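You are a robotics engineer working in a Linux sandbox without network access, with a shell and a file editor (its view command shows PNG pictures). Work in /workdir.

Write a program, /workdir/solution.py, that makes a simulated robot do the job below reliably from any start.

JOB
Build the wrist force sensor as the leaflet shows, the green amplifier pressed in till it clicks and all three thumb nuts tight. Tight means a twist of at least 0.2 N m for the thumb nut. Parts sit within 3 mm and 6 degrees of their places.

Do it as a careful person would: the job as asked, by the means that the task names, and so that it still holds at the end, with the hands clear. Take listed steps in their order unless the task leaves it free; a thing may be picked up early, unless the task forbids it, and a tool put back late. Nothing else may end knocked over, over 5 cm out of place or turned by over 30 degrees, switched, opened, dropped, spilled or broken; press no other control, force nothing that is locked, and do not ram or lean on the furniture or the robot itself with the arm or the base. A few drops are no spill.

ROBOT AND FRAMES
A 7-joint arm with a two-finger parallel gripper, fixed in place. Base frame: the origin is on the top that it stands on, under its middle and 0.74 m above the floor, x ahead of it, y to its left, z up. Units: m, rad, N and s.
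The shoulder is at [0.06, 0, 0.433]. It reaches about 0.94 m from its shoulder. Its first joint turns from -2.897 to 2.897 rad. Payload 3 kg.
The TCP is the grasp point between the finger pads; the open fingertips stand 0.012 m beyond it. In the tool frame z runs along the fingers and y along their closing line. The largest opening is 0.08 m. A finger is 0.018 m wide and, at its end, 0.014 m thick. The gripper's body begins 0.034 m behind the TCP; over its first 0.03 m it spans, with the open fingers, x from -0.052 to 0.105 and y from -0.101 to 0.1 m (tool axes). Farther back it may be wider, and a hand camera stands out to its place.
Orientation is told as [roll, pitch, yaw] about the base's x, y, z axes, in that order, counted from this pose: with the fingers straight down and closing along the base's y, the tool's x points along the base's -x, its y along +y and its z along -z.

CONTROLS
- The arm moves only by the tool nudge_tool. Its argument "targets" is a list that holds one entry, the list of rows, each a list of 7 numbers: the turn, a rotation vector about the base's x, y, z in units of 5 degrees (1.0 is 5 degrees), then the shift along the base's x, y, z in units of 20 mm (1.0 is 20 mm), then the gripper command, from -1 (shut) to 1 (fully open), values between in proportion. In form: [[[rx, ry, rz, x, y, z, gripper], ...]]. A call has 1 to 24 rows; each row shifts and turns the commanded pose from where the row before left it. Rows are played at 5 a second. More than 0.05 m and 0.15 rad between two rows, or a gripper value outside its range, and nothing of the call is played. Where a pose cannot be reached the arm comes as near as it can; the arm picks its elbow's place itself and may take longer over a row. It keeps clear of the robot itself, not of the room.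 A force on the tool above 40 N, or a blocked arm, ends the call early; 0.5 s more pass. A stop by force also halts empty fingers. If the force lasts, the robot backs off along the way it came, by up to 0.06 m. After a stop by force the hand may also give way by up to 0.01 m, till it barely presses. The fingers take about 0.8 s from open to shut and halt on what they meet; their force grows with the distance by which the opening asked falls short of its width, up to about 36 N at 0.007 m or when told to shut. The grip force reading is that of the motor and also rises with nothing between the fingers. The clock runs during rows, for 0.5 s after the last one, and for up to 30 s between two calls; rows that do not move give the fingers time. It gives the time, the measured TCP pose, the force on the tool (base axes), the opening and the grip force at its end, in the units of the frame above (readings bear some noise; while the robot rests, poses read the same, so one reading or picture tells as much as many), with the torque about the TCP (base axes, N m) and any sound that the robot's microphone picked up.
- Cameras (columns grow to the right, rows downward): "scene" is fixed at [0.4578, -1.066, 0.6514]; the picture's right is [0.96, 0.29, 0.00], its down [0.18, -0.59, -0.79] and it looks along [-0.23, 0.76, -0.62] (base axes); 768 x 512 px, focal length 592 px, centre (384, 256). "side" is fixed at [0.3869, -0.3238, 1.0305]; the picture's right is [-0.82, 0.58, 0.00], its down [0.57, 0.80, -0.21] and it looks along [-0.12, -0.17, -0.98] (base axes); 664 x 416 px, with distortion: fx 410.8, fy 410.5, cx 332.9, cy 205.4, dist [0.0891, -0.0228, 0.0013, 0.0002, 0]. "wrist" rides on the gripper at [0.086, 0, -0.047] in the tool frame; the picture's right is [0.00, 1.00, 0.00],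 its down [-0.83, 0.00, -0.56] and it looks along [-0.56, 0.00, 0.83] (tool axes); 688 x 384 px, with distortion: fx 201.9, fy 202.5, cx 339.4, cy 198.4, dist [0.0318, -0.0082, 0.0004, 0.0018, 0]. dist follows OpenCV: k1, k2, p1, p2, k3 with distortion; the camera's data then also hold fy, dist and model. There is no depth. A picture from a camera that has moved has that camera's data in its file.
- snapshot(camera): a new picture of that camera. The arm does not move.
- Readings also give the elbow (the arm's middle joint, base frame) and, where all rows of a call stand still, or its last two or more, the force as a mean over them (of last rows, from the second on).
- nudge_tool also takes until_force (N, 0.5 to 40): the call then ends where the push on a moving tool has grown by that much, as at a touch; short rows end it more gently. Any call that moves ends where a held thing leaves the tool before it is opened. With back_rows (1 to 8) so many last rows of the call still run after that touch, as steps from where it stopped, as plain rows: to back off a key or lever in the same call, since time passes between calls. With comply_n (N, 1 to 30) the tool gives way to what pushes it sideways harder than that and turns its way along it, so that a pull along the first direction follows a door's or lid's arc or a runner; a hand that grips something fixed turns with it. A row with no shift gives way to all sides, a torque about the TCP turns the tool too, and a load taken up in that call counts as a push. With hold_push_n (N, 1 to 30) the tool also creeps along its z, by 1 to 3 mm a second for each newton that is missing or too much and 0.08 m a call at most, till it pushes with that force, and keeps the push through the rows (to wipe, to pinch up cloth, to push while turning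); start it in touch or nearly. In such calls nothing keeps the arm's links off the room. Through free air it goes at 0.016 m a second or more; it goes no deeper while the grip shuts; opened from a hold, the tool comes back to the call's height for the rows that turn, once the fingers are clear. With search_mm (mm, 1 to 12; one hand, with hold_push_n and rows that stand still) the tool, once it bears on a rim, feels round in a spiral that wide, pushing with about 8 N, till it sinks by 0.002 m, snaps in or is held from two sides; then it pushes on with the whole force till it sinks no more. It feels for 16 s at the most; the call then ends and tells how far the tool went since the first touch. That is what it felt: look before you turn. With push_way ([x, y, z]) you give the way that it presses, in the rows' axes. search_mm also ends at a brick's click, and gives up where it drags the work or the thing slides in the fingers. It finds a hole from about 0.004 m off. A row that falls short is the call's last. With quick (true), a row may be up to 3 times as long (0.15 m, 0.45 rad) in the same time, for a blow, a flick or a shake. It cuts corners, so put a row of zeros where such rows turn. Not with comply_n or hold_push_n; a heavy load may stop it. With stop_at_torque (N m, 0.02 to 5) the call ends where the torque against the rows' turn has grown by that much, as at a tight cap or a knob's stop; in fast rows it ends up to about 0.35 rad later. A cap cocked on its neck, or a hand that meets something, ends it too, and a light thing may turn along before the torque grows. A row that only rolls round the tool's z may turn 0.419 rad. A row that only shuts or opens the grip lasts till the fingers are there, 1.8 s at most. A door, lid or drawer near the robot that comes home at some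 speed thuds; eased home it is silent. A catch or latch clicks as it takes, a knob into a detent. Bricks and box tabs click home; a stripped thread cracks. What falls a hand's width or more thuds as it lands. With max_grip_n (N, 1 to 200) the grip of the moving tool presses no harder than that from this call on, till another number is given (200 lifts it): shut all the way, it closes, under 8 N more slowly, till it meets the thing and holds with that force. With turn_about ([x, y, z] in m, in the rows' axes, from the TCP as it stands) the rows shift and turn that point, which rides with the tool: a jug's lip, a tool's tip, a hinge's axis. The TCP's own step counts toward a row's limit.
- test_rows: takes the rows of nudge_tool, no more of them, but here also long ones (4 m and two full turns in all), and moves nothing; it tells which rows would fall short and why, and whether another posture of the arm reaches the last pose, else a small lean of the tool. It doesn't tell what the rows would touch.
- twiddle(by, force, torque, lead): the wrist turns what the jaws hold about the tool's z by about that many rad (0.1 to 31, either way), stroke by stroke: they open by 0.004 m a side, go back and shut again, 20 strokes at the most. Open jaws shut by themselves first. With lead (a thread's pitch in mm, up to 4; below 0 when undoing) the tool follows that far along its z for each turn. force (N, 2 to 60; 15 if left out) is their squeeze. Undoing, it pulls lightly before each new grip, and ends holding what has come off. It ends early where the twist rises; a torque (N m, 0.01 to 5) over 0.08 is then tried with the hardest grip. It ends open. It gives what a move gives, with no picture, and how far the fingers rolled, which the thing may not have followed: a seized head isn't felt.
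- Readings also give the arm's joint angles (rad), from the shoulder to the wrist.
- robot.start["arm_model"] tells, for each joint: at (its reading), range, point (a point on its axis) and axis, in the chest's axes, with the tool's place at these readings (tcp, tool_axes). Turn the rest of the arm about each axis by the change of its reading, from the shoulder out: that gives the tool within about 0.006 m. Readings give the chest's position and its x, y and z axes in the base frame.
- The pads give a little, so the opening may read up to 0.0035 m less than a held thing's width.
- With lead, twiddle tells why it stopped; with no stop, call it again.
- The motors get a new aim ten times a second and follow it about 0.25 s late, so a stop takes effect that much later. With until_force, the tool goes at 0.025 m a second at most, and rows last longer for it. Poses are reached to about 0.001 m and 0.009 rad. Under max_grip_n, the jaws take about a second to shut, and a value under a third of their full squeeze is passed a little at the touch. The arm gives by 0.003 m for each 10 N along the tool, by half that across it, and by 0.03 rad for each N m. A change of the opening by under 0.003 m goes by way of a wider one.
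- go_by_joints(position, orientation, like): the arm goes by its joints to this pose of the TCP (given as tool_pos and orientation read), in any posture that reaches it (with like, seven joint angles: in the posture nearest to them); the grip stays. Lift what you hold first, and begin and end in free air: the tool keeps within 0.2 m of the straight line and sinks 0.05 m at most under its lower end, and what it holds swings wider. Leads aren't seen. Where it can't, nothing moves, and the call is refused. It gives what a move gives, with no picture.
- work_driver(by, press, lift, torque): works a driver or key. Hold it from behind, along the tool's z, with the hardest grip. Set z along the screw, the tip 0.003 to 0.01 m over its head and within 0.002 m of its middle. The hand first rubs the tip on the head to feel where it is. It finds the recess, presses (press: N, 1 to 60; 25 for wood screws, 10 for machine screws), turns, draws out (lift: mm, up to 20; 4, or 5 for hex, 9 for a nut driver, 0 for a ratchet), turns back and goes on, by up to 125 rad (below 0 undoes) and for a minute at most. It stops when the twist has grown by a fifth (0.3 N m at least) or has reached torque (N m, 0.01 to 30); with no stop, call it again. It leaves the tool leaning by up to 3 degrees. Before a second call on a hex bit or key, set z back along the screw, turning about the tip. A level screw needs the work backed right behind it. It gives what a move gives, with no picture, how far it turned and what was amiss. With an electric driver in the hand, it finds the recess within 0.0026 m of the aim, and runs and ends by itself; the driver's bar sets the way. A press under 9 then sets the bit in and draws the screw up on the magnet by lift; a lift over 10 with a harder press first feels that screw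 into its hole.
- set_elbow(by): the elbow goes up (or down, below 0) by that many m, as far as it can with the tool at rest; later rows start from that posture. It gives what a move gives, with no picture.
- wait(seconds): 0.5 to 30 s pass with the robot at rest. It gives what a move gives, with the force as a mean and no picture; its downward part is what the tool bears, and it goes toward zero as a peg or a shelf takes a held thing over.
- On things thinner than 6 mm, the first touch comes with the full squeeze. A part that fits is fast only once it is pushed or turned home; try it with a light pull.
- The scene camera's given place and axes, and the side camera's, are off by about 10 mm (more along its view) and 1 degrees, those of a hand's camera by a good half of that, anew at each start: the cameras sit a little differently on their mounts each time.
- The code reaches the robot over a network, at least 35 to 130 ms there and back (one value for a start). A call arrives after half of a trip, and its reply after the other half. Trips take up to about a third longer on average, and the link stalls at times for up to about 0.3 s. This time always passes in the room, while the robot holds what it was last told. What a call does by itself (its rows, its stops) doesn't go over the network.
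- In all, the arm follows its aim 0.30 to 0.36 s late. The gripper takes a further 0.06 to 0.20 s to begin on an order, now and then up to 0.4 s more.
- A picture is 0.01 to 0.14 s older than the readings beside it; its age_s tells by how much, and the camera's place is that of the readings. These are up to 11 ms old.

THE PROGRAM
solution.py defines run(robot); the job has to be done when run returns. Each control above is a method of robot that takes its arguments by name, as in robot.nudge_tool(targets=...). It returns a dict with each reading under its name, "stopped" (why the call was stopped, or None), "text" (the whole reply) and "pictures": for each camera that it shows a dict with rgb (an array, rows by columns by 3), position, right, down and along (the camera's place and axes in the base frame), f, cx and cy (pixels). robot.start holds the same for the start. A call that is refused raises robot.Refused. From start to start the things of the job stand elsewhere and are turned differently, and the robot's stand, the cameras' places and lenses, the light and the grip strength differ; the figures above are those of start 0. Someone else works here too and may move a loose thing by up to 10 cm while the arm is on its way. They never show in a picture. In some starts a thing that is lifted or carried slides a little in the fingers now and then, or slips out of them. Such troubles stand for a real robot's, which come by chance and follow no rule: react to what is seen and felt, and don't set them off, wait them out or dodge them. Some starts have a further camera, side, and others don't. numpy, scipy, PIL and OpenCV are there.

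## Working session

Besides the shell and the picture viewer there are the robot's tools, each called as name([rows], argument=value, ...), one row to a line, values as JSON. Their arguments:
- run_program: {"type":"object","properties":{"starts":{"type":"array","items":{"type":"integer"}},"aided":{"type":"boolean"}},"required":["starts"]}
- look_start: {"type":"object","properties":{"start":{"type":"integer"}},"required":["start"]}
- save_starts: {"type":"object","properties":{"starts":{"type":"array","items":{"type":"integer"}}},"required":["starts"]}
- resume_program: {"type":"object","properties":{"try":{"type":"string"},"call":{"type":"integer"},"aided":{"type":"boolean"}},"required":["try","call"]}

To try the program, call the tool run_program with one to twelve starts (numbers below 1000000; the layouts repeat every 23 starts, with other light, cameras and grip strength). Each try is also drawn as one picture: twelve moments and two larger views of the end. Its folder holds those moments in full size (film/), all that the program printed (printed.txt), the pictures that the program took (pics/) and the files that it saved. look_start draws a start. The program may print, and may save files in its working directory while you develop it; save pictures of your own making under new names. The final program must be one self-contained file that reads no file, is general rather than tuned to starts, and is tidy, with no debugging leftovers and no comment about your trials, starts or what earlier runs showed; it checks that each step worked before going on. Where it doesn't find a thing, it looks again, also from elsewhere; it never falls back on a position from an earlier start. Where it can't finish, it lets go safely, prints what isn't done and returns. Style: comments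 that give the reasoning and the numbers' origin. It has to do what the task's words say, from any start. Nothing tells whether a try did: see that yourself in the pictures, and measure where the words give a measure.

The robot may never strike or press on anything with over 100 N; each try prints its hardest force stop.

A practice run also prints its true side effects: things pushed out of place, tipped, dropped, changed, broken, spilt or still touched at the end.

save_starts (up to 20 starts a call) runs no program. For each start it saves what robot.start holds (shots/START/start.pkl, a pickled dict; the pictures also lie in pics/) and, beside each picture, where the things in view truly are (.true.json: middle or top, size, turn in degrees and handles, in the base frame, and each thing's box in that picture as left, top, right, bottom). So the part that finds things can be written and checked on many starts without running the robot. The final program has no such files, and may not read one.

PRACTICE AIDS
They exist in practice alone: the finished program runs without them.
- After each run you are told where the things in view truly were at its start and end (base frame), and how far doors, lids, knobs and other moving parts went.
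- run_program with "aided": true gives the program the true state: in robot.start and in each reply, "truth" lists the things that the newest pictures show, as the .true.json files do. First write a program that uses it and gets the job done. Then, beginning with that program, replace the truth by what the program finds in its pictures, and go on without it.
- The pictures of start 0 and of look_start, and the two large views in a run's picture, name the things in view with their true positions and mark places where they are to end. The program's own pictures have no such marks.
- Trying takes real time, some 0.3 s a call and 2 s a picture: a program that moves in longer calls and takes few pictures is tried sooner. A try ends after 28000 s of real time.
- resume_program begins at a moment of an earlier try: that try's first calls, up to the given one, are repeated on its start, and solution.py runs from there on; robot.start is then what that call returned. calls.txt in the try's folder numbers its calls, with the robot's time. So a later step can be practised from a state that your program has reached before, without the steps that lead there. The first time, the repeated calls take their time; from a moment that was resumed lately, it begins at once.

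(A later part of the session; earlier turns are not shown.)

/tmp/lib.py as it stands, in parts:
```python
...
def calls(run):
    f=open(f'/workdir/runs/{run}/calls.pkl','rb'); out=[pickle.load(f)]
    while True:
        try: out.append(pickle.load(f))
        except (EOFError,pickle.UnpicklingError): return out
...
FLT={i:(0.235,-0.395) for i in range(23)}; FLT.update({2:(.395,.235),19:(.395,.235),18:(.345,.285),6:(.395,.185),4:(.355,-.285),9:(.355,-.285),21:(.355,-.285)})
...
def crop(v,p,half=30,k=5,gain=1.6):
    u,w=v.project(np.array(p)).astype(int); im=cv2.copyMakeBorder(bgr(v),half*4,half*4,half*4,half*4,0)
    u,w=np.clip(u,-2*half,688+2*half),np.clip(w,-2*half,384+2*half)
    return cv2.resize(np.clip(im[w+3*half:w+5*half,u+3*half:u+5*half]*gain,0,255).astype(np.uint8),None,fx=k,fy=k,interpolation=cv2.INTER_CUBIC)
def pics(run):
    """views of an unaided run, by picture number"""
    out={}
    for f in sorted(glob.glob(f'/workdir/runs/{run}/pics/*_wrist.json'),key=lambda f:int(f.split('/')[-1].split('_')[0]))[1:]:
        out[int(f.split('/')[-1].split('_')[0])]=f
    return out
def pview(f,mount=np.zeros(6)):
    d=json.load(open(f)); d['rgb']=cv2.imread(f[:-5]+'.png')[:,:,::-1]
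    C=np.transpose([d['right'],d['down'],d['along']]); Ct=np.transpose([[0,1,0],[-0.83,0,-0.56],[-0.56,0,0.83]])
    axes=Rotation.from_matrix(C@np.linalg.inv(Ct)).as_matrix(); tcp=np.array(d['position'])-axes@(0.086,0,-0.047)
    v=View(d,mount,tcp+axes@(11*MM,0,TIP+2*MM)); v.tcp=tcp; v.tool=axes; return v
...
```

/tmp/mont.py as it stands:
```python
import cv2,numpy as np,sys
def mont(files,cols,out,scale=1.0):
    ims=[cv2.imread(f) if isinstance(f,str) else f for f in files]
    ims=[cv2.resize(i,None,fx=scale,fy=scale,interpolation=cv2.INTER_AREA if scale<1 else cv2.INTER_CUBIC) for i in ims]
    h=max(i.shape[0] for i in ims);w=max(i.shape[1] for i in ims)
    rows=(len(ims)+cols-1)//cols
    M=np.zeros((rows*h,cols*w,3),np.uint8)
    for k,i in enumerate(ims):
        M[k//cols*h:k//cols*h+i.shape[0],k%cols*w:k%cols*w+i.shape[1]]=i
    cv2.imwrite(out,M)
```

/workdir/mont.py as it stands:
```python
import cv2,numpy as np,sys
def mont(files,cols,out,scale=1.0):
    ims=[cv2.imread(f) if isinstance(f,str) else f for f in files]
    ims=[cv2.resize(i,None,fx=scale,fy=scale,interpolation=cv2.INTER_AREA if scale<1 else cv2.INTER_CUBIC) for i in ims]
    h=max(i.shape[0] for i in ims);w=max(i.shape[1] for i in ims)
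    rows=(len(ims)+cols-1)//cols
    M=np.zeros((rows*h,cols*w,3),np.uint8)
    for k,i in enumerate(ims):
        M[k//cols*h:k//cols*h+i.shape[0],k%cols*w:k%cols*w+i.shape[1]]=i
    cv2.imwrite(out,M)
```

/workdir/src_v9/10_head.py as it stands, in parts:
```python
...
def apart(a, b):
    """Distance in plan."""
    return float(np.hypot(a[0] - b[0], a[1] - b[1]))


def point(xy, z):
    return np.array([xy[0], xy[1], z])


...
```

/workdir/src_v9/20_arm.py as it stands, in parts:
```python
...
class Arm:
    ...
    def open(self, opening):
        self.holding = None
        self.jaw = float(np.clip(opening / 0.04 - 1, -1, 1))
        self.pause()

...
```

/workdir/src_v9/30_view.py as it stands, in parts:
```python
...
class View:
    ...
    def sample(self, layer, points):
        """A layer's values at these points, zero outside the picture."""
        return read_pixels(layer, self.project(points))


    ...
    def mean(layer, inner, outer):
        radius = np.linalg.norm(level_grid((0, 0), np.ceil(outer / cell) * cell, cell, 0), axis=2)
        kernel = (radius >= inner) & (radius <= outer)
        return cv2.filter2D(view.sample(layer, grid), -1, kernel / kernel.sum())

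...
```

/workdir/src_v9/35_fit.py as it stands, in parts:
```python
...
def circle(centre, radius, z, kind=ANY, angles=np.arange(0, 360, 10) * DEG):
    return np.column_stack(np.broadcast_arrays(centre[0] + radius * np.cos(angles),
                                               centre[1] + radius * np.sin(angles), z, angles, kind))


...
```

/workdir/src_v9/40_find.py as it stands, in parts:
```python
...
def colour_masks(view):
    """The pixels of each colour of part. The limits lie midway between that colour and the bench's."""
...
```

run_program(starts=[242,243,244,245,246,247,248,249,250,251,252,253])

```text
start 242: the program ran to its end; ended at 1262 s after 687 calls; force stops 0; side effects: none; picture: runs/035_start242/film.png
truly, at the start (base frame, m): load cell middle [0.088, -0.405, 0.013], turned -130.0 degrees; load cap middle [0.34, -0.135, 0.006], turned -78.0 degrees; preload bush middle [0.081, -0.308, 0.008], turned -107.0 degrees; load cell middle [0.294, -0.236, 0.013], turned 165.0 degrees; load cap middle [0.086, -0.204, 0.006], turned -53.0 degrees; preload bush middle [0.219, -0.207, 0.008], turned 24.0 degrees; load cell middle [0.367, -0.28, 0.013], turned -85.0 degrees; load cap middle [0.357, -0.328, 0.006], turned -122.0 degrees; preload bush middle [0.324, -0.087, 0.008], turned 19.0 degrees; housing ring middle [0.31, -0.564, 0.015], turned 91.0 degrees; tool plate middle [0.134, -0.572, 0.011], turned 19.0 degrees; amplifier module middle [0.136, -0.456, 0.008], turned 72.0 degrees; thumb nut middle [0.133, -0.28, 0.008], turned 6.0 degrees; thumb nut middle [0.356, -0.4, 0.008], turned -131.0 degrees; thumb nut middle [0.374, -0.052, 0.008], turned 138.0 degrees; sensor flange middle [0.235, -0.395, 0.039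], turned 90.0 degrees
truly, at the end (base frame, m): load cell middle [0.254, -0.362, 0.028], turned -129.0 degrees; load cap middle [0.254, -0.428, 0.04], turned -81.0 degrees; preload bush middle [0.277, -0.394, 0.061], turned -108.0 degrees; load cell middle [0.197, -0.395, 0.028], turned -166.0 degrees; load cap middle [0.197, -0.395, 0.04], turned -22.0 degrees; preload bush middle [0.213, -0.358, 0.06], turned 21.0 degrees; load cell middle [0.254, -0.428, 0.028], turned -78.0 degrees; load cap middle [0.254, -0.362, 0.04], turned -123.0 degrees; preload bush middle [0.213, -0.43, 0.061], turned 19.0 degrees; housing ring middle [0.234, -0.396, 0.031], turned 90.0 degrees; tool plate middle [0.235, -0.394, 0.057], turned -30.0 degrees; amplifier module middle [0.235, -0.395, 0.03], turned 90.0 degrees; thumb nut middle [0.214, -0.358, 0.076], turned -123.0 degrees; thumb nut middle [0.277, -0.395, 0.076], turned 40.0 degrees; thumb nut middle [0.214, -0.431, 0.076], turned -88.0 degrees; sensor flange middle [0.235, -0.395, 0.039], turned 90.0 degrees

start 243: the program ran to its end; ended at 1591 s after 895 calls; force stops 0; side effects: none; picture: runs/035_start243/film.png
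truly, at the start (base frame, m): load cell middle [0.337, -0.079, 0.013], turned 44.0 degrees; load cap middle [0.257, -0.151, 0.006], turned -12.0 degrees; preload bush middle [0.386, -0.368, 0.008], turned 156.0 degrees; load cell middle [0.219, -0.22, 0.013], turned -61.0 degrees; load cap middle [0.276, -0.244, 0.006], turned -35.0 degrees; preload bush middle [0.349, -0.428, 0.008], turned -26.0 degrees; load cell middle [0.243, -0.287, 0.013], turned 78.0 degrees; load cap middle [0.165, -0.25, 0.006], turned -125.0 degrees; preload bush middle [0.12, -0.334, 0.008], turned -111.0 degrees; housing ring middle [0.312, -0.548, 0.015], turned -79.0 degrees; tool plate middle [0.125, -0.606, 0.011], turned -86.0 degrees; amplifier module middle [0.071, -0.323, 0.008], turned 126.0 degrees; thumb nut middle [0.114, -0.425, 0.008], turned -42.0 degrees; thumb nut middle [0.408, -0.43, 0.008], turned -59.0 degrees; thumb nut middle [0.347, -0.27, 0.008], turned -80.0 degrees; sensor flange middle [0.235, -0.395, 0.039], turned 90.0 degrees
truly, at the end (base frame, m): load cell middle [0.253, -0.426, 0.028], turned 46.0 degrees; load cap middle [0.253, -0.426, 0.04], turned -11.0 degrees; preload bush middle [0.214, -0.429, 0.06], turned 156.0 degrees; load cell middle [0.196, -0.394, 0.028], turned -61.0 degrees; load cap middle [0.252, -0.361, 0.04], turned -35.0 degrees; preload bush middle [0.277, -0.393, 0.06], turned -149.0 degrees; load cell middle [0.253, -0.361, 0.028], turned 49.0 degrees; load cap middle [0.196, -0.394, 0.04], turned -94.0 degrees; preload bush middle [0.213, -0.357, 0.06], turned -98.0 degrees; housing ring middle [0.234, -0.394, 0.031], turned -81.0 degrees; tool plate middle [0.235, -0.392, 0.056], turned -30.0 degrees; thumb nut middle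 [0.214, -0.43, 0.076], turned 39.0 degrees; thumb nut middle [0.213, -0.358, 0.076], turned 166.0 degrees; thumb nut middle [0.277, -0.393, 0.076], turned 117.0 degrees; sensor flange middle [0.235, -0.394, 0.039], turned 90.0 degrees; tennis ball middle [0.308, -0.708, 0.037], turned 118.0 degrees

start 244: the program ran to its end; ended at 1232 s after 684 calls; force stops 0; side effects: none; picture: runs/035_start244/film.png
truly, at the start (base frame, m): load cell middle [0.215, -0.24, 0.013], turned 70.0 degrees; load cap middle [0.417, -0.354, 0.006], turned -20.0 degrees; preload bush middle [0.338, -0.356, 0.008], turned 43.0 degrees; load cell middle [0.286, -0.199, 0.013], turned -101.0 degrees; load cap middle [0.085, -0.214, 0.006], turned 155.0 degrees; preload bush middle [0.348, -0.306, 0.008], turned -126.0 degrees; load cell middle [0.208, -0.155, 0.013], turned 92.0 degrees; load cap middle [0.222, -0.041, 0.006], turned 84.0 degrees; preload bush middle [0.384, -0.184, 0.008], turned 30.0 degrees; housing ring middle [0.346, -0.549, 0.015], turned -12.0 degrees; tool plate middle [0.09, -0.669, 0.011], turned 77.0 degrees; amplifier module middle [0.079, -0.539, 0.008], turned -41.0 degrees; thumb nut middle [0.338, -0.408, 0.008], turned -21.0 degrees; thumb nut middle [0.229, -0.295, 0.008], turned 17.0 degrees; thumb nut middle [0.343, -0.129, 0.008], turned -141.0 degrees
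truly, at the end (base frame, m): load cell middle [0.254, -0.361, 0.028], turned 70.0 degrees; load cap middle [0.254, -0.362, 0.04], turned -19.0 degrees; preload bush middle [0.277, -0.395, 0.061], turned -18.0 degrees; load cell middle [0.197, -0.394, 0.028], turned -132.0 degrees; load cap middle [0.197, -0.394, 0.04], turned 155.0 degrees; preload bush middle [0.215, -0.358, 0.061], turned -98.0 degrees; load cell middle [0.253, -0.427, 0.028], turned 92.0 degrees; load cap middle [0.254, -0.427, 0.04], turned 23.0 degrees; preload bush middle [0.215, -0.431, 0.06], turned 28.0 degrees; housing ring middle [0.235, -0.395, 0.031], turned -13.0 degrees; tool plate middle [0.235, -0.394, 0.057], turned 90.0 degrees; amplifier module middle [0.235, -0.395, 0.03], turned 0.0 degrees; thumb nut middle [0.214, -0.358, 0.076], turned -142.0 degrees; thumb nut middle [0.277, -0.395, 0.076], turned -6.0 degrees; thumb nut middle [0.214, -0.431, 0.076], turned -168.0 degrees; sensor flange middle [0.235, -0.395, 0.039], turned 90.0 degrees

start 245: the program ran to its end; ended at 1317 s after 703 calls; force stops 0; side effects: none; picture: runs/035_start245/film.png
truly, at the start (base frame, m): load cell middle [0.121, -0.385, 0.013], turned 132.0 degrees; load cap middle [0.156, -0.214, 0.006], turned 117.0 degrees; preload bush middle [0.375, -0.164, 0.008], turned 94.0 degrees; load cell middle [0.369, -0.396, 0.013], turned -54.0 degrees; load cap middle [0.336, -0.32, 0.006], turned 173.0 degrees; preload bush middle [0.128, -0.271, 0.008], turned -177.0 degrees; load cell middle [0.311, -0.152, 0.013], turned -27.0 degrees; load cap middle [0.216, -0.217, 0.006], turned 14.0 degrees; preload bush middle [0.213, -0.275, 0.008], turned 39.0 degrees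; housing ring middle [0.33, -0.588, 0.015], turned 109.0 degrees; tool plate middle [0.16, -0.569, 0.011], turned 76.0 degrees; amplifier module middle [0.389, -0.333, 0.008], turned 61.0 degrees; thumb nut middle [0.323, -0.247, 0.008], turned -44.0 degrees; thumb nut middle [0.301, -0.067, 0.008], turned -29.0 degrees; thumb nut middle [0.099, -0.46, 0.008], turned 33.0 degrees
truly, at the end (base frame, m): load cell middle [0.254, -0.362, 0.028], turned 164.0 degrees; load cap middle [0.253, -0.427, 0.04], turned 160.0 degrees; preload bush middle [0.214, -0.431, 0.06], turned 86.0 degrees; load cell middle [0.197, -0.395, 0.028], turned -57.0 degrees; load cap middle [0.255, -0.362, 0.04], turned 157.0 degrees; preload bush middle [0.215, -0.358, 0.061], turned -163.0 degrees; load cell middle [0.253, -0.427, 0.028], turned -27.0 degrees; load cap middle [0.198, -0.395, 0.04], turned 15.0 degrees; preload bush middle [0.277, -0.396, 0.061], turned 84.0 degrees; housing ring middle [0.236, -0.396, 0.031], turned 106.0 degrees; tool plate middle [0.235, -0.395, 0.057], turned 89.0 degrees; amplifier module middle [0.235, -0.395, 0.03], turned 89.0 degrees; thumb nut middle [0.214, -0.358, 0.076], turned -37.0 degrees; thumb nut middle [0.213, -0.431, 0.076], turned -80.0 degrees; thumb nut middle [0.277, -0.395, 0.076], turned 177.0 degrees; sensor flange middle [0.235, -0.395, 0.039], turned 90.0 degrees

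start 246: the program ran to its end; ended at 1628 s after 819 calls; force stops 1, the hardest at 40 N; side effects: none; picture: runs/035_start246/film.png
truly, at the start (base frame, m): load cell middle [0.219, -0.17, 0.013], turned 32.0 degrees; load cap middle [0.093, -0.345, 0.006], turned -111.0 degrees; preload bush middle [0.333, -0.044, 0.008], turned -105.0 degrees; load cell middle [0.305, -0.229, 0.013], turned 31.0 degrees; load cap middle [0.144, -0.24, 0.006], turned 12.0 degrees; preload bush middle [0.132, -0.31, 0.008], turned -70.0 degrees; load cell middle [0.328, -0.107, 0.013], turned 140.0 degrees; load cap middle [0.336, -0.445, 0.006], turned 12.0 degrees; preload bush middle [0.171, -0.187, 0.008], turned -144.0 degrees; housing ring middle [0.322, -0.559, 0.015], turned 167.0 degrees; tool plate middle [0.103, -0.572, 0.011], turned -87.0 degrees; amplifier module middle [0.367, -0.367, 0.008], turned 85.0 degrees; thumb nut middle [0.27, -0.278, 0.008], turned -164.0 degrees; thumb nut middle [0.114, -0.198, 0.008], turned 170.0 degrees; thumb nut middle [0.057, -0.408, 0.008], turned -21.0 degrees; sensor flange middle [0.235, -0.395, 0.039], turned 90.0 degrees
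truly, at the end (base frame, m): load cell middle [0.196, -0.394, 0.028], turned 32.0 degrees; load cap middle [0.196, -0.394, 0.04], turned -111.0 degrees; preload bush middle [0.213, -0.43, 0.061], turned -109.0 degrees; load cell middle [0.254, -0.362, 0.028], turned 32.0 degrees; load cap middle [0.252, -0.427, 0.04], turned -5.0 degrees; preload bush middle [0.276, -0.394, 0.061], turned -68.0 degrees; load cell middle [0.253, -0.427, 0.028], turned 142.0 degrees; load cap middle [0.254, -0.362, 0.04], turned -34.0 degrees; preload bush middle [0.214, -0.357, 0.06], turned -147.0 degrees; housing ring middle [0.235, -0.394, 0.031], turned 165.0 degrees; tool plate middle [0.234, -0.393, 0.057], turned -31.0 degrees; amplifier module middle [0.235, -0.394, 0.03], turned 90.0 degrees; thumb nut middle [0.277, -0.394, 0.076], turned -102.0 degrees; thumb nut middle [0.214, -0.43, 0.076], turned -107.0 degrees; thumb nut middle [0.214, -0.358, 0.076], turned -141.0 degrees; sensor flange middle [0.235, -0.394, 0.039], turned 90.0 degrees

start 247: the program ran to its end; ended at 1190 s after 678 calls; force stops 0; side effects: none; picture: runs/035_start247/film.png
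truly, at the start (base frame, m): load cell middle [0.349, -0.413, 0.013], turned -91.0 degrees; load cap middle [0.393, -0.489, 0.006], turned -148.0 degrees; preload bush middle [0.198, -0.273, 0.008], turned 163.0 degrees; load cell middle [0.345, -0.474, 0.013], turned -134.0 degrees; load cap middle [0.278, -0.109, 0.006], turned 153.0 degrees; preload bush middle [0.101, -0.363, 0.008], turned 166.0 degrees; load cell middle [0.354, -0.261, 0.013], turned 97.0 degrees; load cap middle [0.402, -0.357, 0.006], turned 79.0 degrees; preload bush middle [0.353, -0.026, 0.008], turned -160.0 degrees; housing ring middle [0.344, -0.584, 0.015], turned 91.0 degrees; tool plate middle [0.141, -0.563, 0.011], turned 90.0 degrees; amplifier module middle [0.244, -0.163, 0.008], turned 141.0 degrees; thumb nut middle [0.148, -0.269, 0.008], turned -27.0 degrees; thumb nut middle [0.133, -0.414, 0.008], turned -116.0 degrees; thumb nut middle [0.181, -0.204, 0.008], turned -155.0 degrees; sensor flange middle [0.235, -0.395, 0.039], turned 90.0 degrees
truly, at the end (base frame, m): load cell middle [0.254, -0.361, 0.028], turned -77.0 degrees; load cap middle [0.196, -0.394, 0.04], turned -163.0 degrees; preload bush middle [0.277, -0.395, 0.061], turned -167.0 degrees; load cell middle [0.196, -0.394, 0.028], turned -148.0 degrees; load cap middle [0.253, -0.426, 0.04], turned 153.0 degrees; preload bush middle [0.215, -0.357, 0.061], turned 72.0 degrees; load cell middle [0.253, -0.427, 0.028], turned 100.0 degrees; load cap middle [0.254, -0.361, 0.04], turned 78.0 degrees; preload bush middle [0.215, -0.43, 0.06], turned 61.0 degrees; housing ring middle [0.235, -0.394, 0.031], turned 89.0 degrees; tool plate middle [0.235, -0.394, 0.057], turned 90.0 degrees; amplifier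 module middle [0.235, -0.394, 0.03], turned -1.0 degrees; thumb nut middle [0.214, -0.358, 0.076], turned -36.0 degrees; thumb nut middle [0.277, -0.395, 0.076], turned 113.0 degrees; thumb nut middle [0.214, -0.431, 0.076], turned 60.0 degrees; sensor flange middle [0.235, -0.394, 0.039], turned 90.0 degrees

start 248: the program ran to its end; ended at 1392 s after 752 calls; force stops 0; side effects: none; picture: runs/035_start248/film.png
truly, at the start (base frame, m): load cell middle [0.47, 0.174, 0.013], turned 159.0 degrees; load cap middle [0.355, 0.139, 0.006], turned -20.0 degrees; preload bush middle [0.08, 0.341, 0.008], turned 132.0 degrees; load cell middle [0.305, 0.454, 0.013], turned -110.0 degrees; load cap middle [0.015, 0.424, 0.006], turned 102.0 degrees; preload bush middle [0.248, 0.317, 0.008], turned 177.0 degrees; load cell middle [0.021, 0.353, 0.013], turned 42.0 degrees; load cap middle [0.128, 0.236, 0.006], turned 52.0 degrees; preload bush middle [0.354, 0.472, 0.008], turned -151.0 degrees; housing ring middle [0.529, 0.367, 0.015], turned 115.0 degrees; tool plate middle [0.572, 0.19, 0.011], turned 172.0 degrees; amplifier module middle [0.402, 0.108, 0.008], turned -31.0 degrees; thumb nut middle [0.35, 0.393, 0.008], turned -52.0 degrees; thumb nut middle [0.255, 0.417, 0.008], turned 124.0 degrees; thumb nut middle [0.299, 0.173, 0.008], turned 89.0 degrees; sensor flange middle [0.345, 0.285, 0.039], turned 180.0 degrees
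truly, at the end (base frame, m): load cell middle [0.312, 0.303, 0.028], turned 160.0 degrees; load cap middle [0.313, 0.304, 0.04], turned -19.0 degrees; preload bush middle [0.381, 0.264, 0.06], turned 113.0 degrees; load cell middle [0.345, 0.247, 0.028], turned -100.0 degrees; preload bush middle [0.345, 0.327, 0.061], turned -113.0 degrees; load cap middle [0.345, 0.247, 0.04], turned -129.0 degrees; preload bush middle [0.308, 0.265, 0.061], turned -157.0 degrees; housing ring middle [0.345, 0.286, 0.031], turned 112.0 degrees; tool plate middle [0.344, 0.286, 0.057], turned 180.0 degrees; amplifier module middle [0.345, 0.285, 0.03], turned 0.0 degrees; thumb nut middle [0.345, 0.327, 0.076], turned 44.0 degrees; thumb nut middle [0.381, 0.263, 0.076], turned 87.0 degrees; thumb nut middle [0.309, 0.264, 0.076], turned 138.0 degrees; sensor flange middle [0.345, 0.285, 0.039], turned 180.0 degrees; force sensor leaflet middle [0.445, -0.053, 0.133], turned -174.0 degrees; tennis ball middle [0.673, 0.323, 0.037], turned -178.0 degrees

start 249: the program ran to its end; ended at 1418 s after 756 calls; force stops 0; side effects: none; picture: runs/035_start249/film.png
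truly, at the start (base frame, m): load cell middle [0.442, 0.119, 0.013], turned 21.0 degrees; load cap middle [0.051, 0.395, 0.006], turned -148.0 degrees; preload bush middle [0.245, 0.071, 0.008], turned -97.0 degrees; load cell middle [0.261, 0.289, 0.013], turned 15.0 degrees; load cap middle [0.215, 0.295, 0.006], turned -74.0 degrees; preload bush middle [0.439, 0.397, 0.008], turned -163.0 degrees; load cell middle [0.179, 0.388, 0.013], turned -1.0 degrees; load cap middle [0.004, 0.224, 0.006], turned -71.0 degrees; preload bush middle [0.259, 0.207, 0.008], turned -20.0 degrees; housing ring middle [0.562, 0.365, 0.015], turned -10.0 degrees; tool plate middle [0.556, 0.204, 0.011], turned -101.0 degrees; amplifier module middle [0.382, 0.125, 0.008], turned -103.0 degrees; thumb nut middle [0.305, 0.345, 0.008], turned 118.0 degrees; thumb nut middle [0.099, 0.296, 0.008], turned 135.0 degrees; thumb nut middle [0.379, 0.051, 0.008], turned -107.0 degrees; sensor flange middle [0.395, 0.235, 0.039], turned 180.0 degrees
truly, at the end (base frame, m): load cap middle [0.395, 0.197, 0.04], turned -134.0 degrees; preload bush middle [0.43, 0.213, 0.061], turned -102.0 degrees; load cell middle [0.394, 0.197, 0.028], turned 29.0 degrees; load cap middle [0.362, 0.253, 0.04], turned -105.0 degrees; preload bush middle [0.357, 0.213, 0.06], turned -168.0 degrees; load cell middle [0.428, 0.253, 0.028], turned -1.0 degrees; load cap middle [0.428, 0.253, 0.04], turned -72.0 degrees; preload bush middle [0.394, 0.277, 0.06], turned 20.0 degrees; housing ring middle [0.395, 0.234, 0.031], turned -12.0 degrees; tool plate middle [0.395, 0.234, 0.057], turned -60.0 degrees; thumb nut middle [0.395, 0.277, 0.076], turned -32.0 degrees; thumb nut middle [0.431, 0.213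, 0.076], turned -140.0 degrees; thumb nut middle [0.358, 0.214, 0.076], turned 16.0 degrees; sensor flange middle [0.395, 0.235, 0.039], turned 180.0 degrees; tennis ball middle [0.723, 0.128, 0.037], turned -163.0 degrees; force sensor leaflet middle [0.374, -0.093, 0.133], turned -177.0 degrees

start 250: the program ran to its end; ended at 1283 s after 688 calls; force stops 0; side effects: none; picture: runs/035_start250/film.png
truly, at the start (base frame, m): load cell middle [0.385, -0.598, 0.013], turned 171.0 degrees; load cap middle [0.314, -0.023, 0.006], turned -50.0 degrees; preload bush middle [0.093, -0.436, 0.008], turned 47.0 degrees; load cell middle [0.312, -0.206, 0.013], turned 150.0 degrees; load cap middle [0.394, -0.088, 0.006], turned 145.0 degrees; preload bush middle [0.113, -0.352, 0.008], turned 2.0 degrees; load cell middle [0.334, -0.285, 0.013], turned -154.0 degrees; load cap middle [0.337, -0.415, 0.006], turned 77.0 degrees; preload bush middle [0.153, -0.296, 0.008], turned -42.0 degrees; housing ring middle [0.284, -0.548, 0.015], turned -97.0 degrees; tool plate middle [0.097, -0.554, 0.011], turned 93.0 degrees; amplifier module middle [0.404, -0.36, 0.008], turned 77.0 degrees; thumb nut middle [0.067, -0.264, 0.008], turned 98.0 degrees; thumb nut middle [0.037, -0.385, 0.008], turned -93.0 degrees; thumb nut middle [0.21, -0.251, 0.008], turned -46.0 degrees; sensor flange middle [0.235, -0.395, 0.039], turned 90.0 degrees
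truly, at the end (base frame, m): load cell middle [0.253, -0.427, 0.028], turned 170.0 degrees; load cap middle [0.254, -0.427, 0.04], turned -20.0 degrees; preload bush middle [0.215, -0.431, 0.06], turned 43.0 degrees; load cell middle [0.197, -0.394, 0.028], turned 165.0 degrees; load cap middle [0.198, -0.394, 0.04], turned 115.0 degrees; preload bush middle [0.215, -0.358, 0.061], turned -76.0 degrees; load cell middle [0.254, -0.361, 0.028], turned -154.0 degrees; load cap middle [0.254, -0.361, 0.04], turned 107.0 degrees; preload bush middle [0.278, -0.394, 0.061], turned -26.0 degrees; housing ring middle [0.234, -0.394, 0.031], turned -99.0 degrees; tool plate middle [0.235, -0.395, 0.057], turned 90.0 degrees; amplifier module middle [0.235, -0.394, 0.03], turned 90.0 degrees; thumb nut middle [0.214, -0.431, 0.076], turned 52.0 degrees; thumb nut middle [0.214, -0.358, 0.076], turned -171.0 degrees; thumb nut middle [0.277, -0.394, 0.076], turned 164.0 degrees; sensor flange middle [0.235, -0.394, 0.039], turned 90.0 degrees

start 251: the program ran to its end; ended at 1288 s after 720 calls; force stops 0; side effects: none; picture: runs/035_start251/film.png
truly, at the start (base frame, m): load cell middle [0.636, -0.38, 0.013], turned 39.0 degrees; load cap middle [0.487, -0.167, 0.006], turned -30.0 degrees; preload bush middle [0.416, -0.105, 0.008], turned -133.0 degrees; load cell middle [0.46, -0.43, 0.013], turned 37.0 degrees; load cap middle [0.404, -0.449, 0.006], turned -42.0 degrees; preload bush middle [0.36, -0.389, 0.008], turned 135.0 degrees; load cell middle [0.531, -0.298, 0.013], turned 76.0 degrees; load cap middle [0.418, -0.383, 0.006], turned 161.0 degrees; preload bush middle [0.487, -0.306, 0.008], turned -56.0 degrees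; housing ring middle [0.191, -0.368, 0.015], turned -3.0 degrees; tool plate middle [0.139, -0.193, 0.011], turned 26.0 degrees; amplifier module middle [0.755, -0.282, 0.008], turned -82.0 degrees; thumb nut middle [0.497, -0.369, 0.008], turned 88.0 degrees; thumb nut middle [0.273, -0.165, 0.008], turned -105.0 degrees; thumb nut middle [0.584, -0.414, 0.008], turned 15.0 degrees; tennis ball middle [0.043, -0.374, 0.037], turned 3.0 degrees
truly, at the end (base frame, m): load cell middle [0.322, -0.303, 0.028], turned 18.0 degrees; load cap middle [0.322, -0.303, 0.04], turned -45.0 degrees; preload bush middle [0.318, -0.264, 0.06], turned -122.0 degrees; load cell middle [0.354, -0.246, 0.028], turned 40.0 degrees; load cap middle [0.355, -0.246, 0.04], turned -43.0 degrees; preload bush middle [0.354, -0.327, 0.061], turned 162.0 degrees; load cell middle [0.387, -0.304, 0.028], turned 76.0 degrees; load cap middle [0.387, -0.305, 0.04], turned 146.0 degrees; preload bush middle [0.391, -0.265, 0.061], turned -166.0 degrees; housing ring middle [0.354, -0.283, 0.031], turned -3.0 degrees; tool plate middle [0.354, -0.285, 0.057], turned -1.0 degrees; amplifier module middle [0.354, -0.285, 0.03], turned -1.0 degrees; thumb nut middle [0.391, -0.264, 0.076], turned 105.0 degrees; thumb nut middle [0.354, -0.327, 0.076], turned 79.0 degrees; thumb nut middle [0.318, -0.263, 0.076], turned -14.0 degrees; sensor flange middle [0.354, -0.285, 0.039], turned 0.0 degrees

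start 252: the program ran to its end; ended at 1309 s after 704 calls; force stops 0; side effects: none; picture: runs/035_start252/film.png
truly, at the start (base frame, m): load cell middle [0.025, -0.411, 0.013], turned -151.0 degrees; load cap middle [0.137, -0.255, 0.006], turned -23.0 degrees; preload bush middle [0.317, -0.346, 0.008], turned 178.0 degrees; load cell middle [0.323, -0.261, 0.013], turned -114.0 degrees; load cap middle [0.084, -0.29, 0.006], turned -16.0 degrees; preload bush middle [0.34, -0.185, 0.008], turned 150.0 degrees; load cell middle [0.244, -0.139, 0.013], turned 155.0 degrees; load cap middle [0.212, -0.268, 0.006], turned 142.0 degrees; preload bush middle [0.28, -0.053, 0.008], turned 143.0 degrees; housing ring middle [0.332, -0.561, 0.015], turned 82.0 degrees; tool plate middle [0.133, -0.564, 0.011], turned -132.0 degrees; amplifier module middle [0.287, -0.443, 0.008], turned -7.0 degrees; thumb nut middle [0.014, -0.494, 0.008], turned -121.0 degrees; thumb nut middle [0.221, -0.203, 0.008], turned -82.0 degrees; thumb nut middle [0.029, -0.341, 0.008], turned 76.0 degrees; sensor flange middle [0.185, -0.395, 0.039], turned 90.0 degrees
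truly, at the end (base frame, m): load cell middle [0.203, -0.362, 0.028], turned -121.0 degrees; load cap middle [0.203, -0.428, 0.04], turned -23.0 degrees; preload bush middle [0.227, -0.394, 0.061], turned -155.0 degrees; load cell middle [0.146, -0.394, 0.028], turned -139.0 degrees; load cap middle [0.147, -0.394, 0.04], turned -15.0 degrees; preload bush middle [0.164, -0.357, 0.06], turned 162.0 degrees; load cell middle [0.203, -0.427, 0.028], turned 101.0 degrees; load cap middle [0.203, -0.362, 0.04], turned 172.0 degrees; preload bush middle [0.163, -0.43, 0.061], turned -11.0 degrees; housing ring middle [0.185, -0.394, 0.031], turned 78.0 degrees; tool plate middle [0.185, -0.393, 0.057], turned -150.0 degrees; amplifier module middle [0.185, -0.394, 0.03], turned 0.0 degrees; thumb nut middle [0.164, -0.431, 0.076], turned 24.0 degrees; thumb nut middle [0.164, -0.358, 0.076], turned 137.0 degrees; thumb nut middle [0.227, -0.394, 0.076], turned -100.0 degrees; sensor flange middle [0.185, -0.394, 0.039], turned 90.0 degrees

start 253: the program ran to its end; ended at 1355 s after 722 calls; force stops 0; side effects: none; picture: runs/035_start253/film.png
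truly, at the start (base frame, m): load cell middle [0.271, -0.097, 0.013], turned 140.0 degrees; load cap middle [0.388, -0.374, 0.006], turned -122.0 degrees; preload bush middle [0.37, -0.264, 0.008], turned 47.0 degrees; load cell middle [0.223, -0.197, 0.013], turned 167.0 degrees; load cap middle [0.267, -0.23, 0.006], turned 11.0 degrees; preload bush middle [0.387, -0.425, 0.008], turned 64.0 degrees; load cell middle [0.092, -0.403, 0.013], turned -10.0 degrees; load cap middle [0.39, -0.215, 0.006], turned -107.0 degrees; preload bush middle [0.25, -0.291, 0.008], turned 110.0 degrees; housing ring middle [0.347, -0.6, 0.015], turned 95.0 degrees; tool plate middle [0.187, -0.552, 0.011], turned -168.0 degrees; amplifier module middle [0.091, -0.33, 0.008], turned -86.0 degrees; thumb nut middle [0.07, -0.192, 0.008], turned -95.0 degrees; thumb nut middle [0.359, -0.109, 0.008], turned -55.0 degrees; thumb nut middle [0.319, -0.264, 0.008], turned 125.0 degrees; sensor flange middle [0.235, -0.395, 0.039], turned 90.0 degrees
truly, at the end (base frame, m): load cell middle [0.253, -0.429, 0.028], turned 129.0 degrees; load cap middle [0.253, -0.363, 0.04], turned -122.0 degrees; preload bush middle [0.213, -0.43, 0.061], turned 44.0 degrees; load cell middle [0.197, -0.395, 0.028], turned 167.0 degrees; load cap middle [0.196, -0.396, 0.04], turned 41.0 degrees; preload bush middle [0.214, -0.358, 0.06], turned 63.0 degrees; load cell middle [0.254, -0.363, 0.028], turned -11.0 degrees; load cap middle [0.253, -0.429, 0.04], turned -107.0 degrees; preload bush middle [0.277, -0.395, 0.061], turned -175.0 degrees; housing ring middle [0.234, -0.396, 0.031], turned 94.0 degrees; tool plate middle [0.235, -0.394, 0.057], turned -150.0 degrees; amplifier module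 middle [0.235, -0.395, 0.03], turned -90.0 degrees; thumb nut middle [0.214, -0.358, 0.076], turned 152.0 degrees; thumb nut middle [0.214, -0.431, 0.076], turned 101.0 degrees; thumb nut middle [0.277, -0.395, 0.076], turned -9.0 degrees; sensor flange middle [0.235, -0.395, 0.039], turned 90.0 degrees
```

```bash
cd /workdir && ls runs/035_start246; head -5 runs/035_start246/calls.txt | cut -c1-300; cat runs/035_start*/printed.txt | head; grep -n -i -E "force|left the|drop|thud|crack" runs/035_start246/calls.txt | cut -c1-200 | head -5; tail -20 runs/035_start246/calls.txt | cut -c1-200; for r in runs/035_*; do echo $r $(ls $r/pics/*_wrist.png | wc -l); done
```

```text
calls.txt
film
film.png
pics
printed.txt
solution.py
1 4.1 s go_by_joints
2 5.4 s go_by_joints
3 6.6 s wait
4 6.7 s snapshot
5 9.6 s go_by_joints
797 1591.9 s nudge_tool
798 1592.9 s nudge_tool
799 1594.3 s nudge_tool
800 1596.0 s nudge_tool
801 1597.6 s nudge_tool
802 1598.8 s wait
803 1598.9 s snapshot
804 1600.5 s nudge_tool
805 1602.8 s go_by_joints
806 1605.9 s nudge_tool
807 1607.5 s nudge_tool
808 1608.5 s nudge_tool
809 1615.0 s nudge_tool
810 1620.6 s nudge_tool
811 1622.2 s nudge_tool
812 1623.9 s nudge_tool
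813 1625.1 s nudge_tool
814 1626.3 s wait
815 1626.5 s snapshot
816 1628.1 s nudge_tool
runs/035_start242 50
runs/035_start243 98
runs/035_start244 50
runs/035_start245 54
runs/035_start246 60
runs/035_start247 50
runs/035_start248 67
runs/035_start249 62
runs/035_start250 53
runs/035_start251 62
runs/035_start252 58
runs/035_start253 58
```

View /workdir/runs/035_start246/film.png

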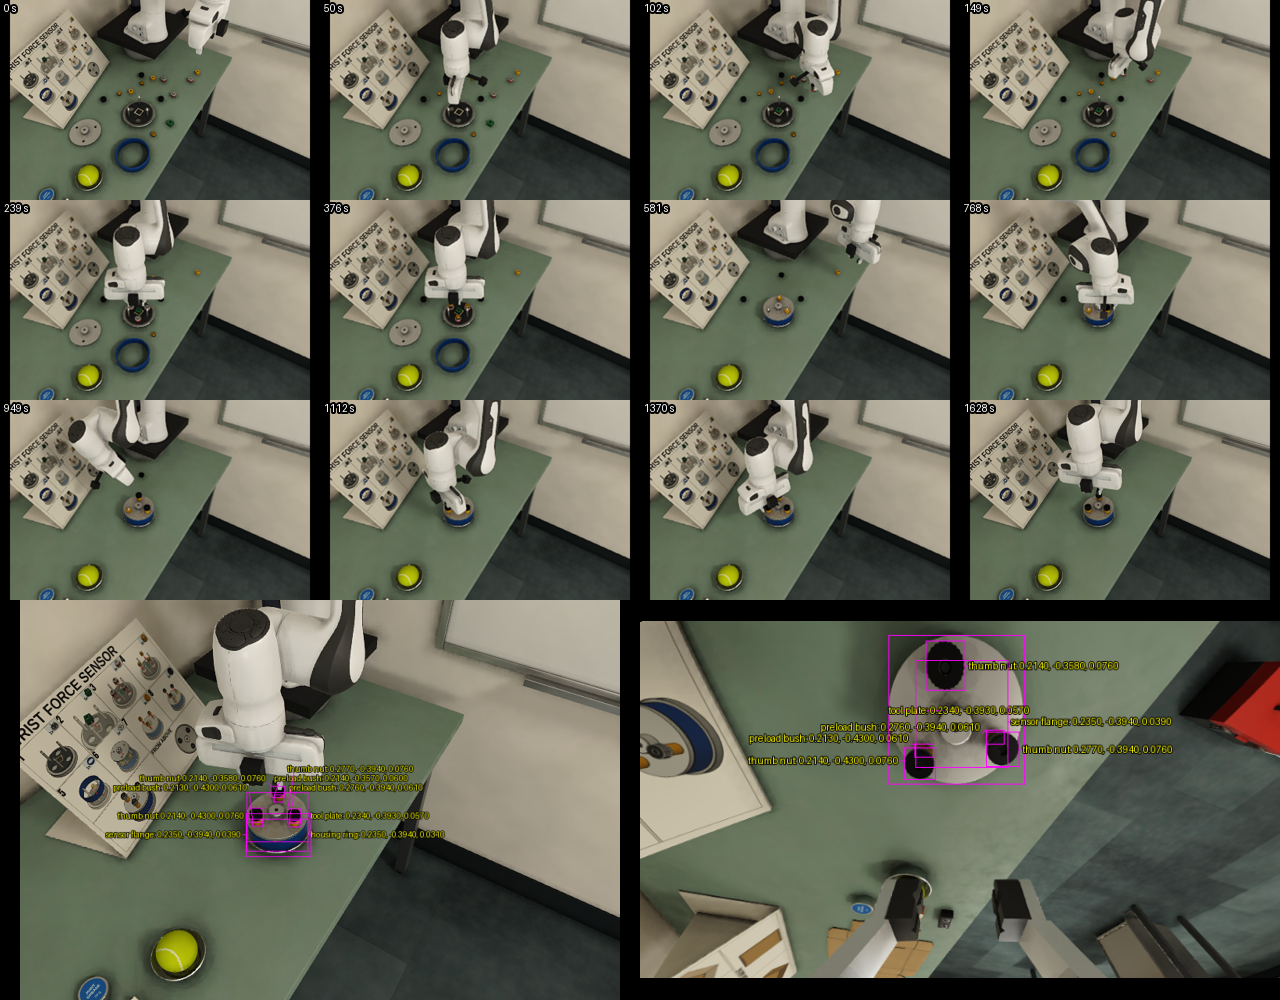

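```bash
cd /workdir && cat > t75.py <<'E'
from lib import *
ims=[]
for run in sys.argv[1:]:
    F=pics(run); c=np.array(FLT[int(run.split('start')[1])%23]) if int(run.split('start')[1])%23!=22 else np.array([.185,-.395])
    T=[(int(l.split()[0]),float(l.split()[1])) for l in open(f'runs/{run}/calls.txt') if 'snapshot' in l]
    out=[]; best=None
    for (k,f),(n,t) in zip(F.items(),T):
        v=pview(f); d=apart(v.tcp,c)
        out.append(f"{n}@{t:.0f}{'S' if d<0.06 else ''}{'H' if v.tcp[2]>0.25 else ''}")
        if d<0.06:
            g=v.sample(colour_masks(v)['green'],circle(c,0.008,0.038)[:,:3]).mean()
            if g>0.4: best=v
    print(run,' '.join(out[8:]))
    im=crop(best,point(c,0.04),110,1.5,1.3); cv2.putText(im,run[-3:],(5,20),0,0.7,(0,0,255),2); ims.append(im)
while len(ims)%4: ims.append(ims[0]*0)
cv2.imwrite('v/a.png',np.vstack([np.hstack(ims[i:i+4]) for i in range(0,len(ims),4)]))
E
python t75.py $(ls runs | grep ^035)
```

```text
035_start242 39@55 56@84S 61@92 81@134S 86@140 107@183S 112@189 136@230S 141@237 159@270S 164@278 180@314 200@356S 206@364 225@401S 231@409 249@438S 254@444 262@459S 270@472S 275@478 293@511S 299@523 320@565S 328@584 345@621S 350@632 427@777S 432@786 506@922S 513@932 582@1064S 593@1083S 606@1111S 618@1143S 630@1167S 641@1189S 652@1211S 663@1228S 674@1244S 685@1260S
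035_start243 41@58 54@76 61@87 68@95 74@101 80@108 85@115 90@121 97@136 117@170S 122@176 140@207S 146@221 166@258S 174@271 195@312S 200@319 221@354S 227@365 252@414S 258@425 278@464S 284@471 298@496S 303@502 311@517S 319@529S 324@535 342@566S 347@573 362@597S 367@608 385@638S 390@647 418@697S 421@702S 424@706S 427@710S 431@717 436@723 441@730 446@736 452@749 529@887S 534@894 606@1025S 611@1034 678@1156S 681@1160S 684@1165S 687@1169S 690@1173S 702@1203S 715@1233S 718@1238S 721@1242S 724@1246S 727@1250S 747@1306S 750@1311S 753@1315S 756@1319S 759@1324S 771@1353S 774@1358S 777@1362S 780@1366S 783@1370S 795@1402S 798@1406S 801@1411S 804@1415S 807@1419S 819@1448S 831@1476S 834@1481S 837@1485S 840@1489S 843@1493S 855@1523S 858@1528S 861@1532S 864@1536S 867@1540S 879@1569S 882@1574S 885@1578S 888@1582S 891@1586S
035_start244 38@52 51@77S 57@88 77@123S 82@133 104@170S 110@185 129@222S 134@229 156@266S 161@273 176@307 193@338S 201@356 226@402S 232@411 250@440S 256@447 264@462S 272@474S 277@482 291@509S 296@519 310@543S 315@554 330@582S 335@588 421@748S 426@757 499@894S 505@902 578@1045S 589@1065S 601@1090S 613@1117S 624@1135S 635@1153S 647@1176S 658@1192S 670@1213S 681@1231S
035_start245 39@56 54@83S 59@89 82@134S 87@144 110@185S 115@191 134@228S 139@236 156@267S 162@282 184@339S 189@347 201@369 206@376 211@383 216@389 223@401 246@446S 252@455 266@481S 271@487 279@501S 288@515S 293@521 307@548S 313@560 328@590S 333@602 348@632S 355@641 433@792S 438@798 511@935S 519@950 594@1099S 606@1125S 618@1150S 631@1181S 642@1200S 654@1228S 665@1250S 676@1269S 688@1293S 699@1315S
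035_start246 39@58 54@85S 59@91 77@124S 83@138 103@179S 109@187 134@238S 139@247 159@285S 164@295 185@332S 191@345 211@386S 217@394 235@425S 240@433 248@449S 257@463S 262@469 280@502S 285@511 301@541 316@568S 324@588 342@628S 347@634 429@796S 434@803 506@944S 511@952 527@983 595@1118S 607@1142S 619@1170S 632@1206S 644@1231S 656@1264S 668@1292S 681@1328S 693@1354S 705@1382S 717@1406S 730@1436S 742@1462S 755@1495S 767@1522S 779@1551S 791@1575S 803@1599S 815@1626S
035_start247 40@57 49@75 67@107S 72@114 94@148S 99@158 117@190S 122@197 140@229S 145@236 166@271S 172@282 191@317S 197@328 222@373S 228@380 246@409S 251@415 260@429S 272@445S 277@451 292@477S 297@484 313@517S 320@527 336@561S 341@567 419@709S 425@722 495@850S 501@864 570@997S 581@1017S 593@1045S 605@1073S 616@1089S 627@1110S 638@1129S 649@1143S 661@1166S 673@1189S
035_start248 40@55 54@80S 59@88 80@126S 85@133 106@176S 111@182 131@220S 136@228 157@265S 162@274 178@306 201@348S 208@357 231@399S 237@406 251@432S 256@438 264@453S 272@466S 277@473 291@501S 296@509 312@538S 317@549 331@580S 334@582S 337@586S 340@591S 343@595S 348@609 427@762S 432@768 444@789 449@796 454@802S 459@809 465@828 542@966S 547@972 619@1105S 631@1131S 643@1163S 656@1202S 668@1230S 680@1259S 683@1264S 686@1269S 689@1273S 692@1277S 704@1304S 715@1323S 727@1347S 739@1370S 742@1374S 745@1379S 748@1383S 751@1387S
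035_start249 38@54 52@77S 57@84 79@123S 84@130 108@177S 114@187 137@227S 142@235 161@269S 168@278 191@325S 195@334H 198@338H 201@342SH 204@347H 207@355H 210@360H 213@364H 216@368H 221@382 227@390 233@397 240@408 256@439 279@482S 285@489 299@514S 304@520 312@536S 322@551S 328@563 348@605S 353@613 368@641S 373@648 389@684 404@713S 409@723 490@870S 497@882 575@1037S 580@1045 643@1167S 655@1193S 668@1222S 681@1256S 694@1287S 706@1312S 718@1338S 730@1365S 742@1390S 754@1416S
035_start250 39@56 56@85S 61@94 83@131S 88@138 108@181S 114@189 136@226S 141@233 160@268S 167@278 186@318S 194@335 217@383S 222@390 238@425S 243@433 251@447S 259@460S 264@465 279@495S 282@500S 285@505S 288@509S 291@514S 296@524 310@553S 315@559 330@588S 335@597 413@747S 420@758 498@909S 504@920 582@1077S 594@1099S 605@1121S 616@1145S 628@1168S 639@1189S 650@1211S 661@1233S 673@1256S 685@1282S
035_start251 40@53 55@79S 60@87 82@121S 87@128 107@163S 113@174 132@208S 137@216 158@250S 163@258 180@292S 185@303 206@340S 211@346 229@375S 234@385 251@423 260@438S 271@463S 276@471 290@496S 293@500S 296@504S 299@508S 302@512S 307@525 321@551S 326@557 341@583S 344@586S 347@590S 350@594S 353@598S 359@615 442@771S 447@779 522@908S 525@913S 528@917S 531@921S 534@925S 540@936 613@1072S 625@1097S 637@1119S 648@1146S 660@1169S 671@1190S 683@1216S 695@1238S 707@1263S 719@1287S
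035_start252 39@55 53@80S 59@89 81@128S 86@139 108@178S 114@195 134@236S 139@243 159@280S 164@290 181@323S 187@335 207@379S 213@387 224@406 227@410 230@414 233@419 236@422 239@427 242@431 245@436 250@445 265@473S 270@480 279@495S 287@508S 292@514 305@538S 310@545 324@572S 332@588 352@632S 359@640 437@796S 443@808 522@965S 528@972 596@1100S 607@1123S 619@1155S 632@1190S 643@1210S 654@1230S 665@1245S 676@1262S 687@1284S 699@1307S
035_start253 39@56 57@86S 62@93 84@138S 90@153 110@193S 116@204 142@259S 147@266 165@300S 170@307 194@355S 199@361 220@401S 226@409 241@436S 246@442 255@459S 267@476S 272@484 286@513S 291@521 306@549S 309@552S 312@556S 315@561S 318@565S 323@573 339@604S 342@607S 345@612S 348@616S 351@620S 356@629 433@776S 438@784 454@815 535@966S 541@974 609@1104S 622@1134S 635@1168S 648@1203S 660@1227S 672@1254S 684@1280S 696@1307S 708@1334S 719@1354STraceback (most recent call last):
  File "/workdir/t75.py", line 14, in <module>
    im=crop(best,point(c,0.04),110,1.5,1.3); cv2.putText(im,run[-3:],(5,20),0,0.7,(0,0,255),2); ims.append(im)
  File "/workdir/lib.py", line 36, in crop
    u,w=v.project(np.array(p)).astype(int); im=cv2.copyMakeBorder(bgr(v),half*4,half*4,half*4,half*4,0)
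        ^^^^^^^^^
AttributeError: 'NoneType' object has no attribute 'project'
```

View /workdir/v/a.png

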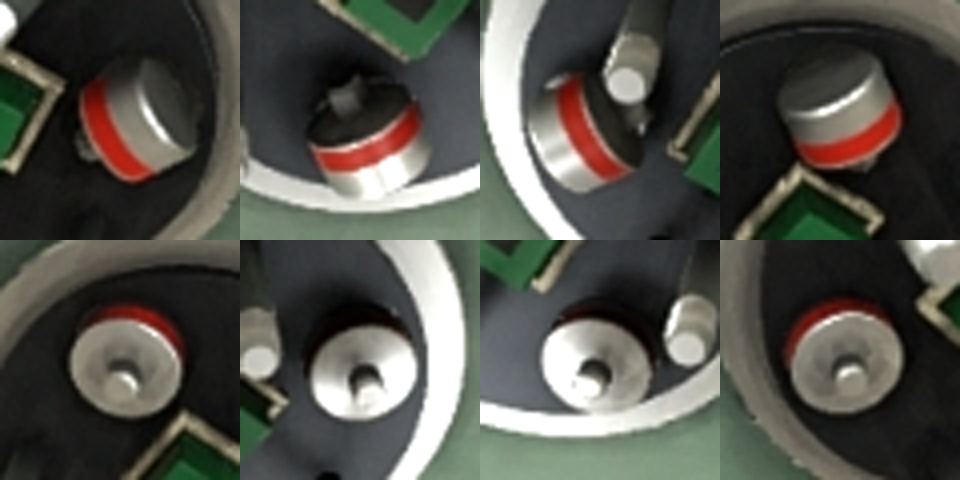

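```bash
cd /workdir && sed -i "s/g=v.sample(colour_masks(v)\['green'\],circle(c,0.008,0.038)\[:,:3\]).mean()/g=v.sample(v.green>0.12,level_grid(c,0.014,0.002,0.036)).mean()/; s/if g>0.4/if g>0.15/" t75.py && python t75.py $(ls runs | grep ^035) | wc -l
```

```text
12
```

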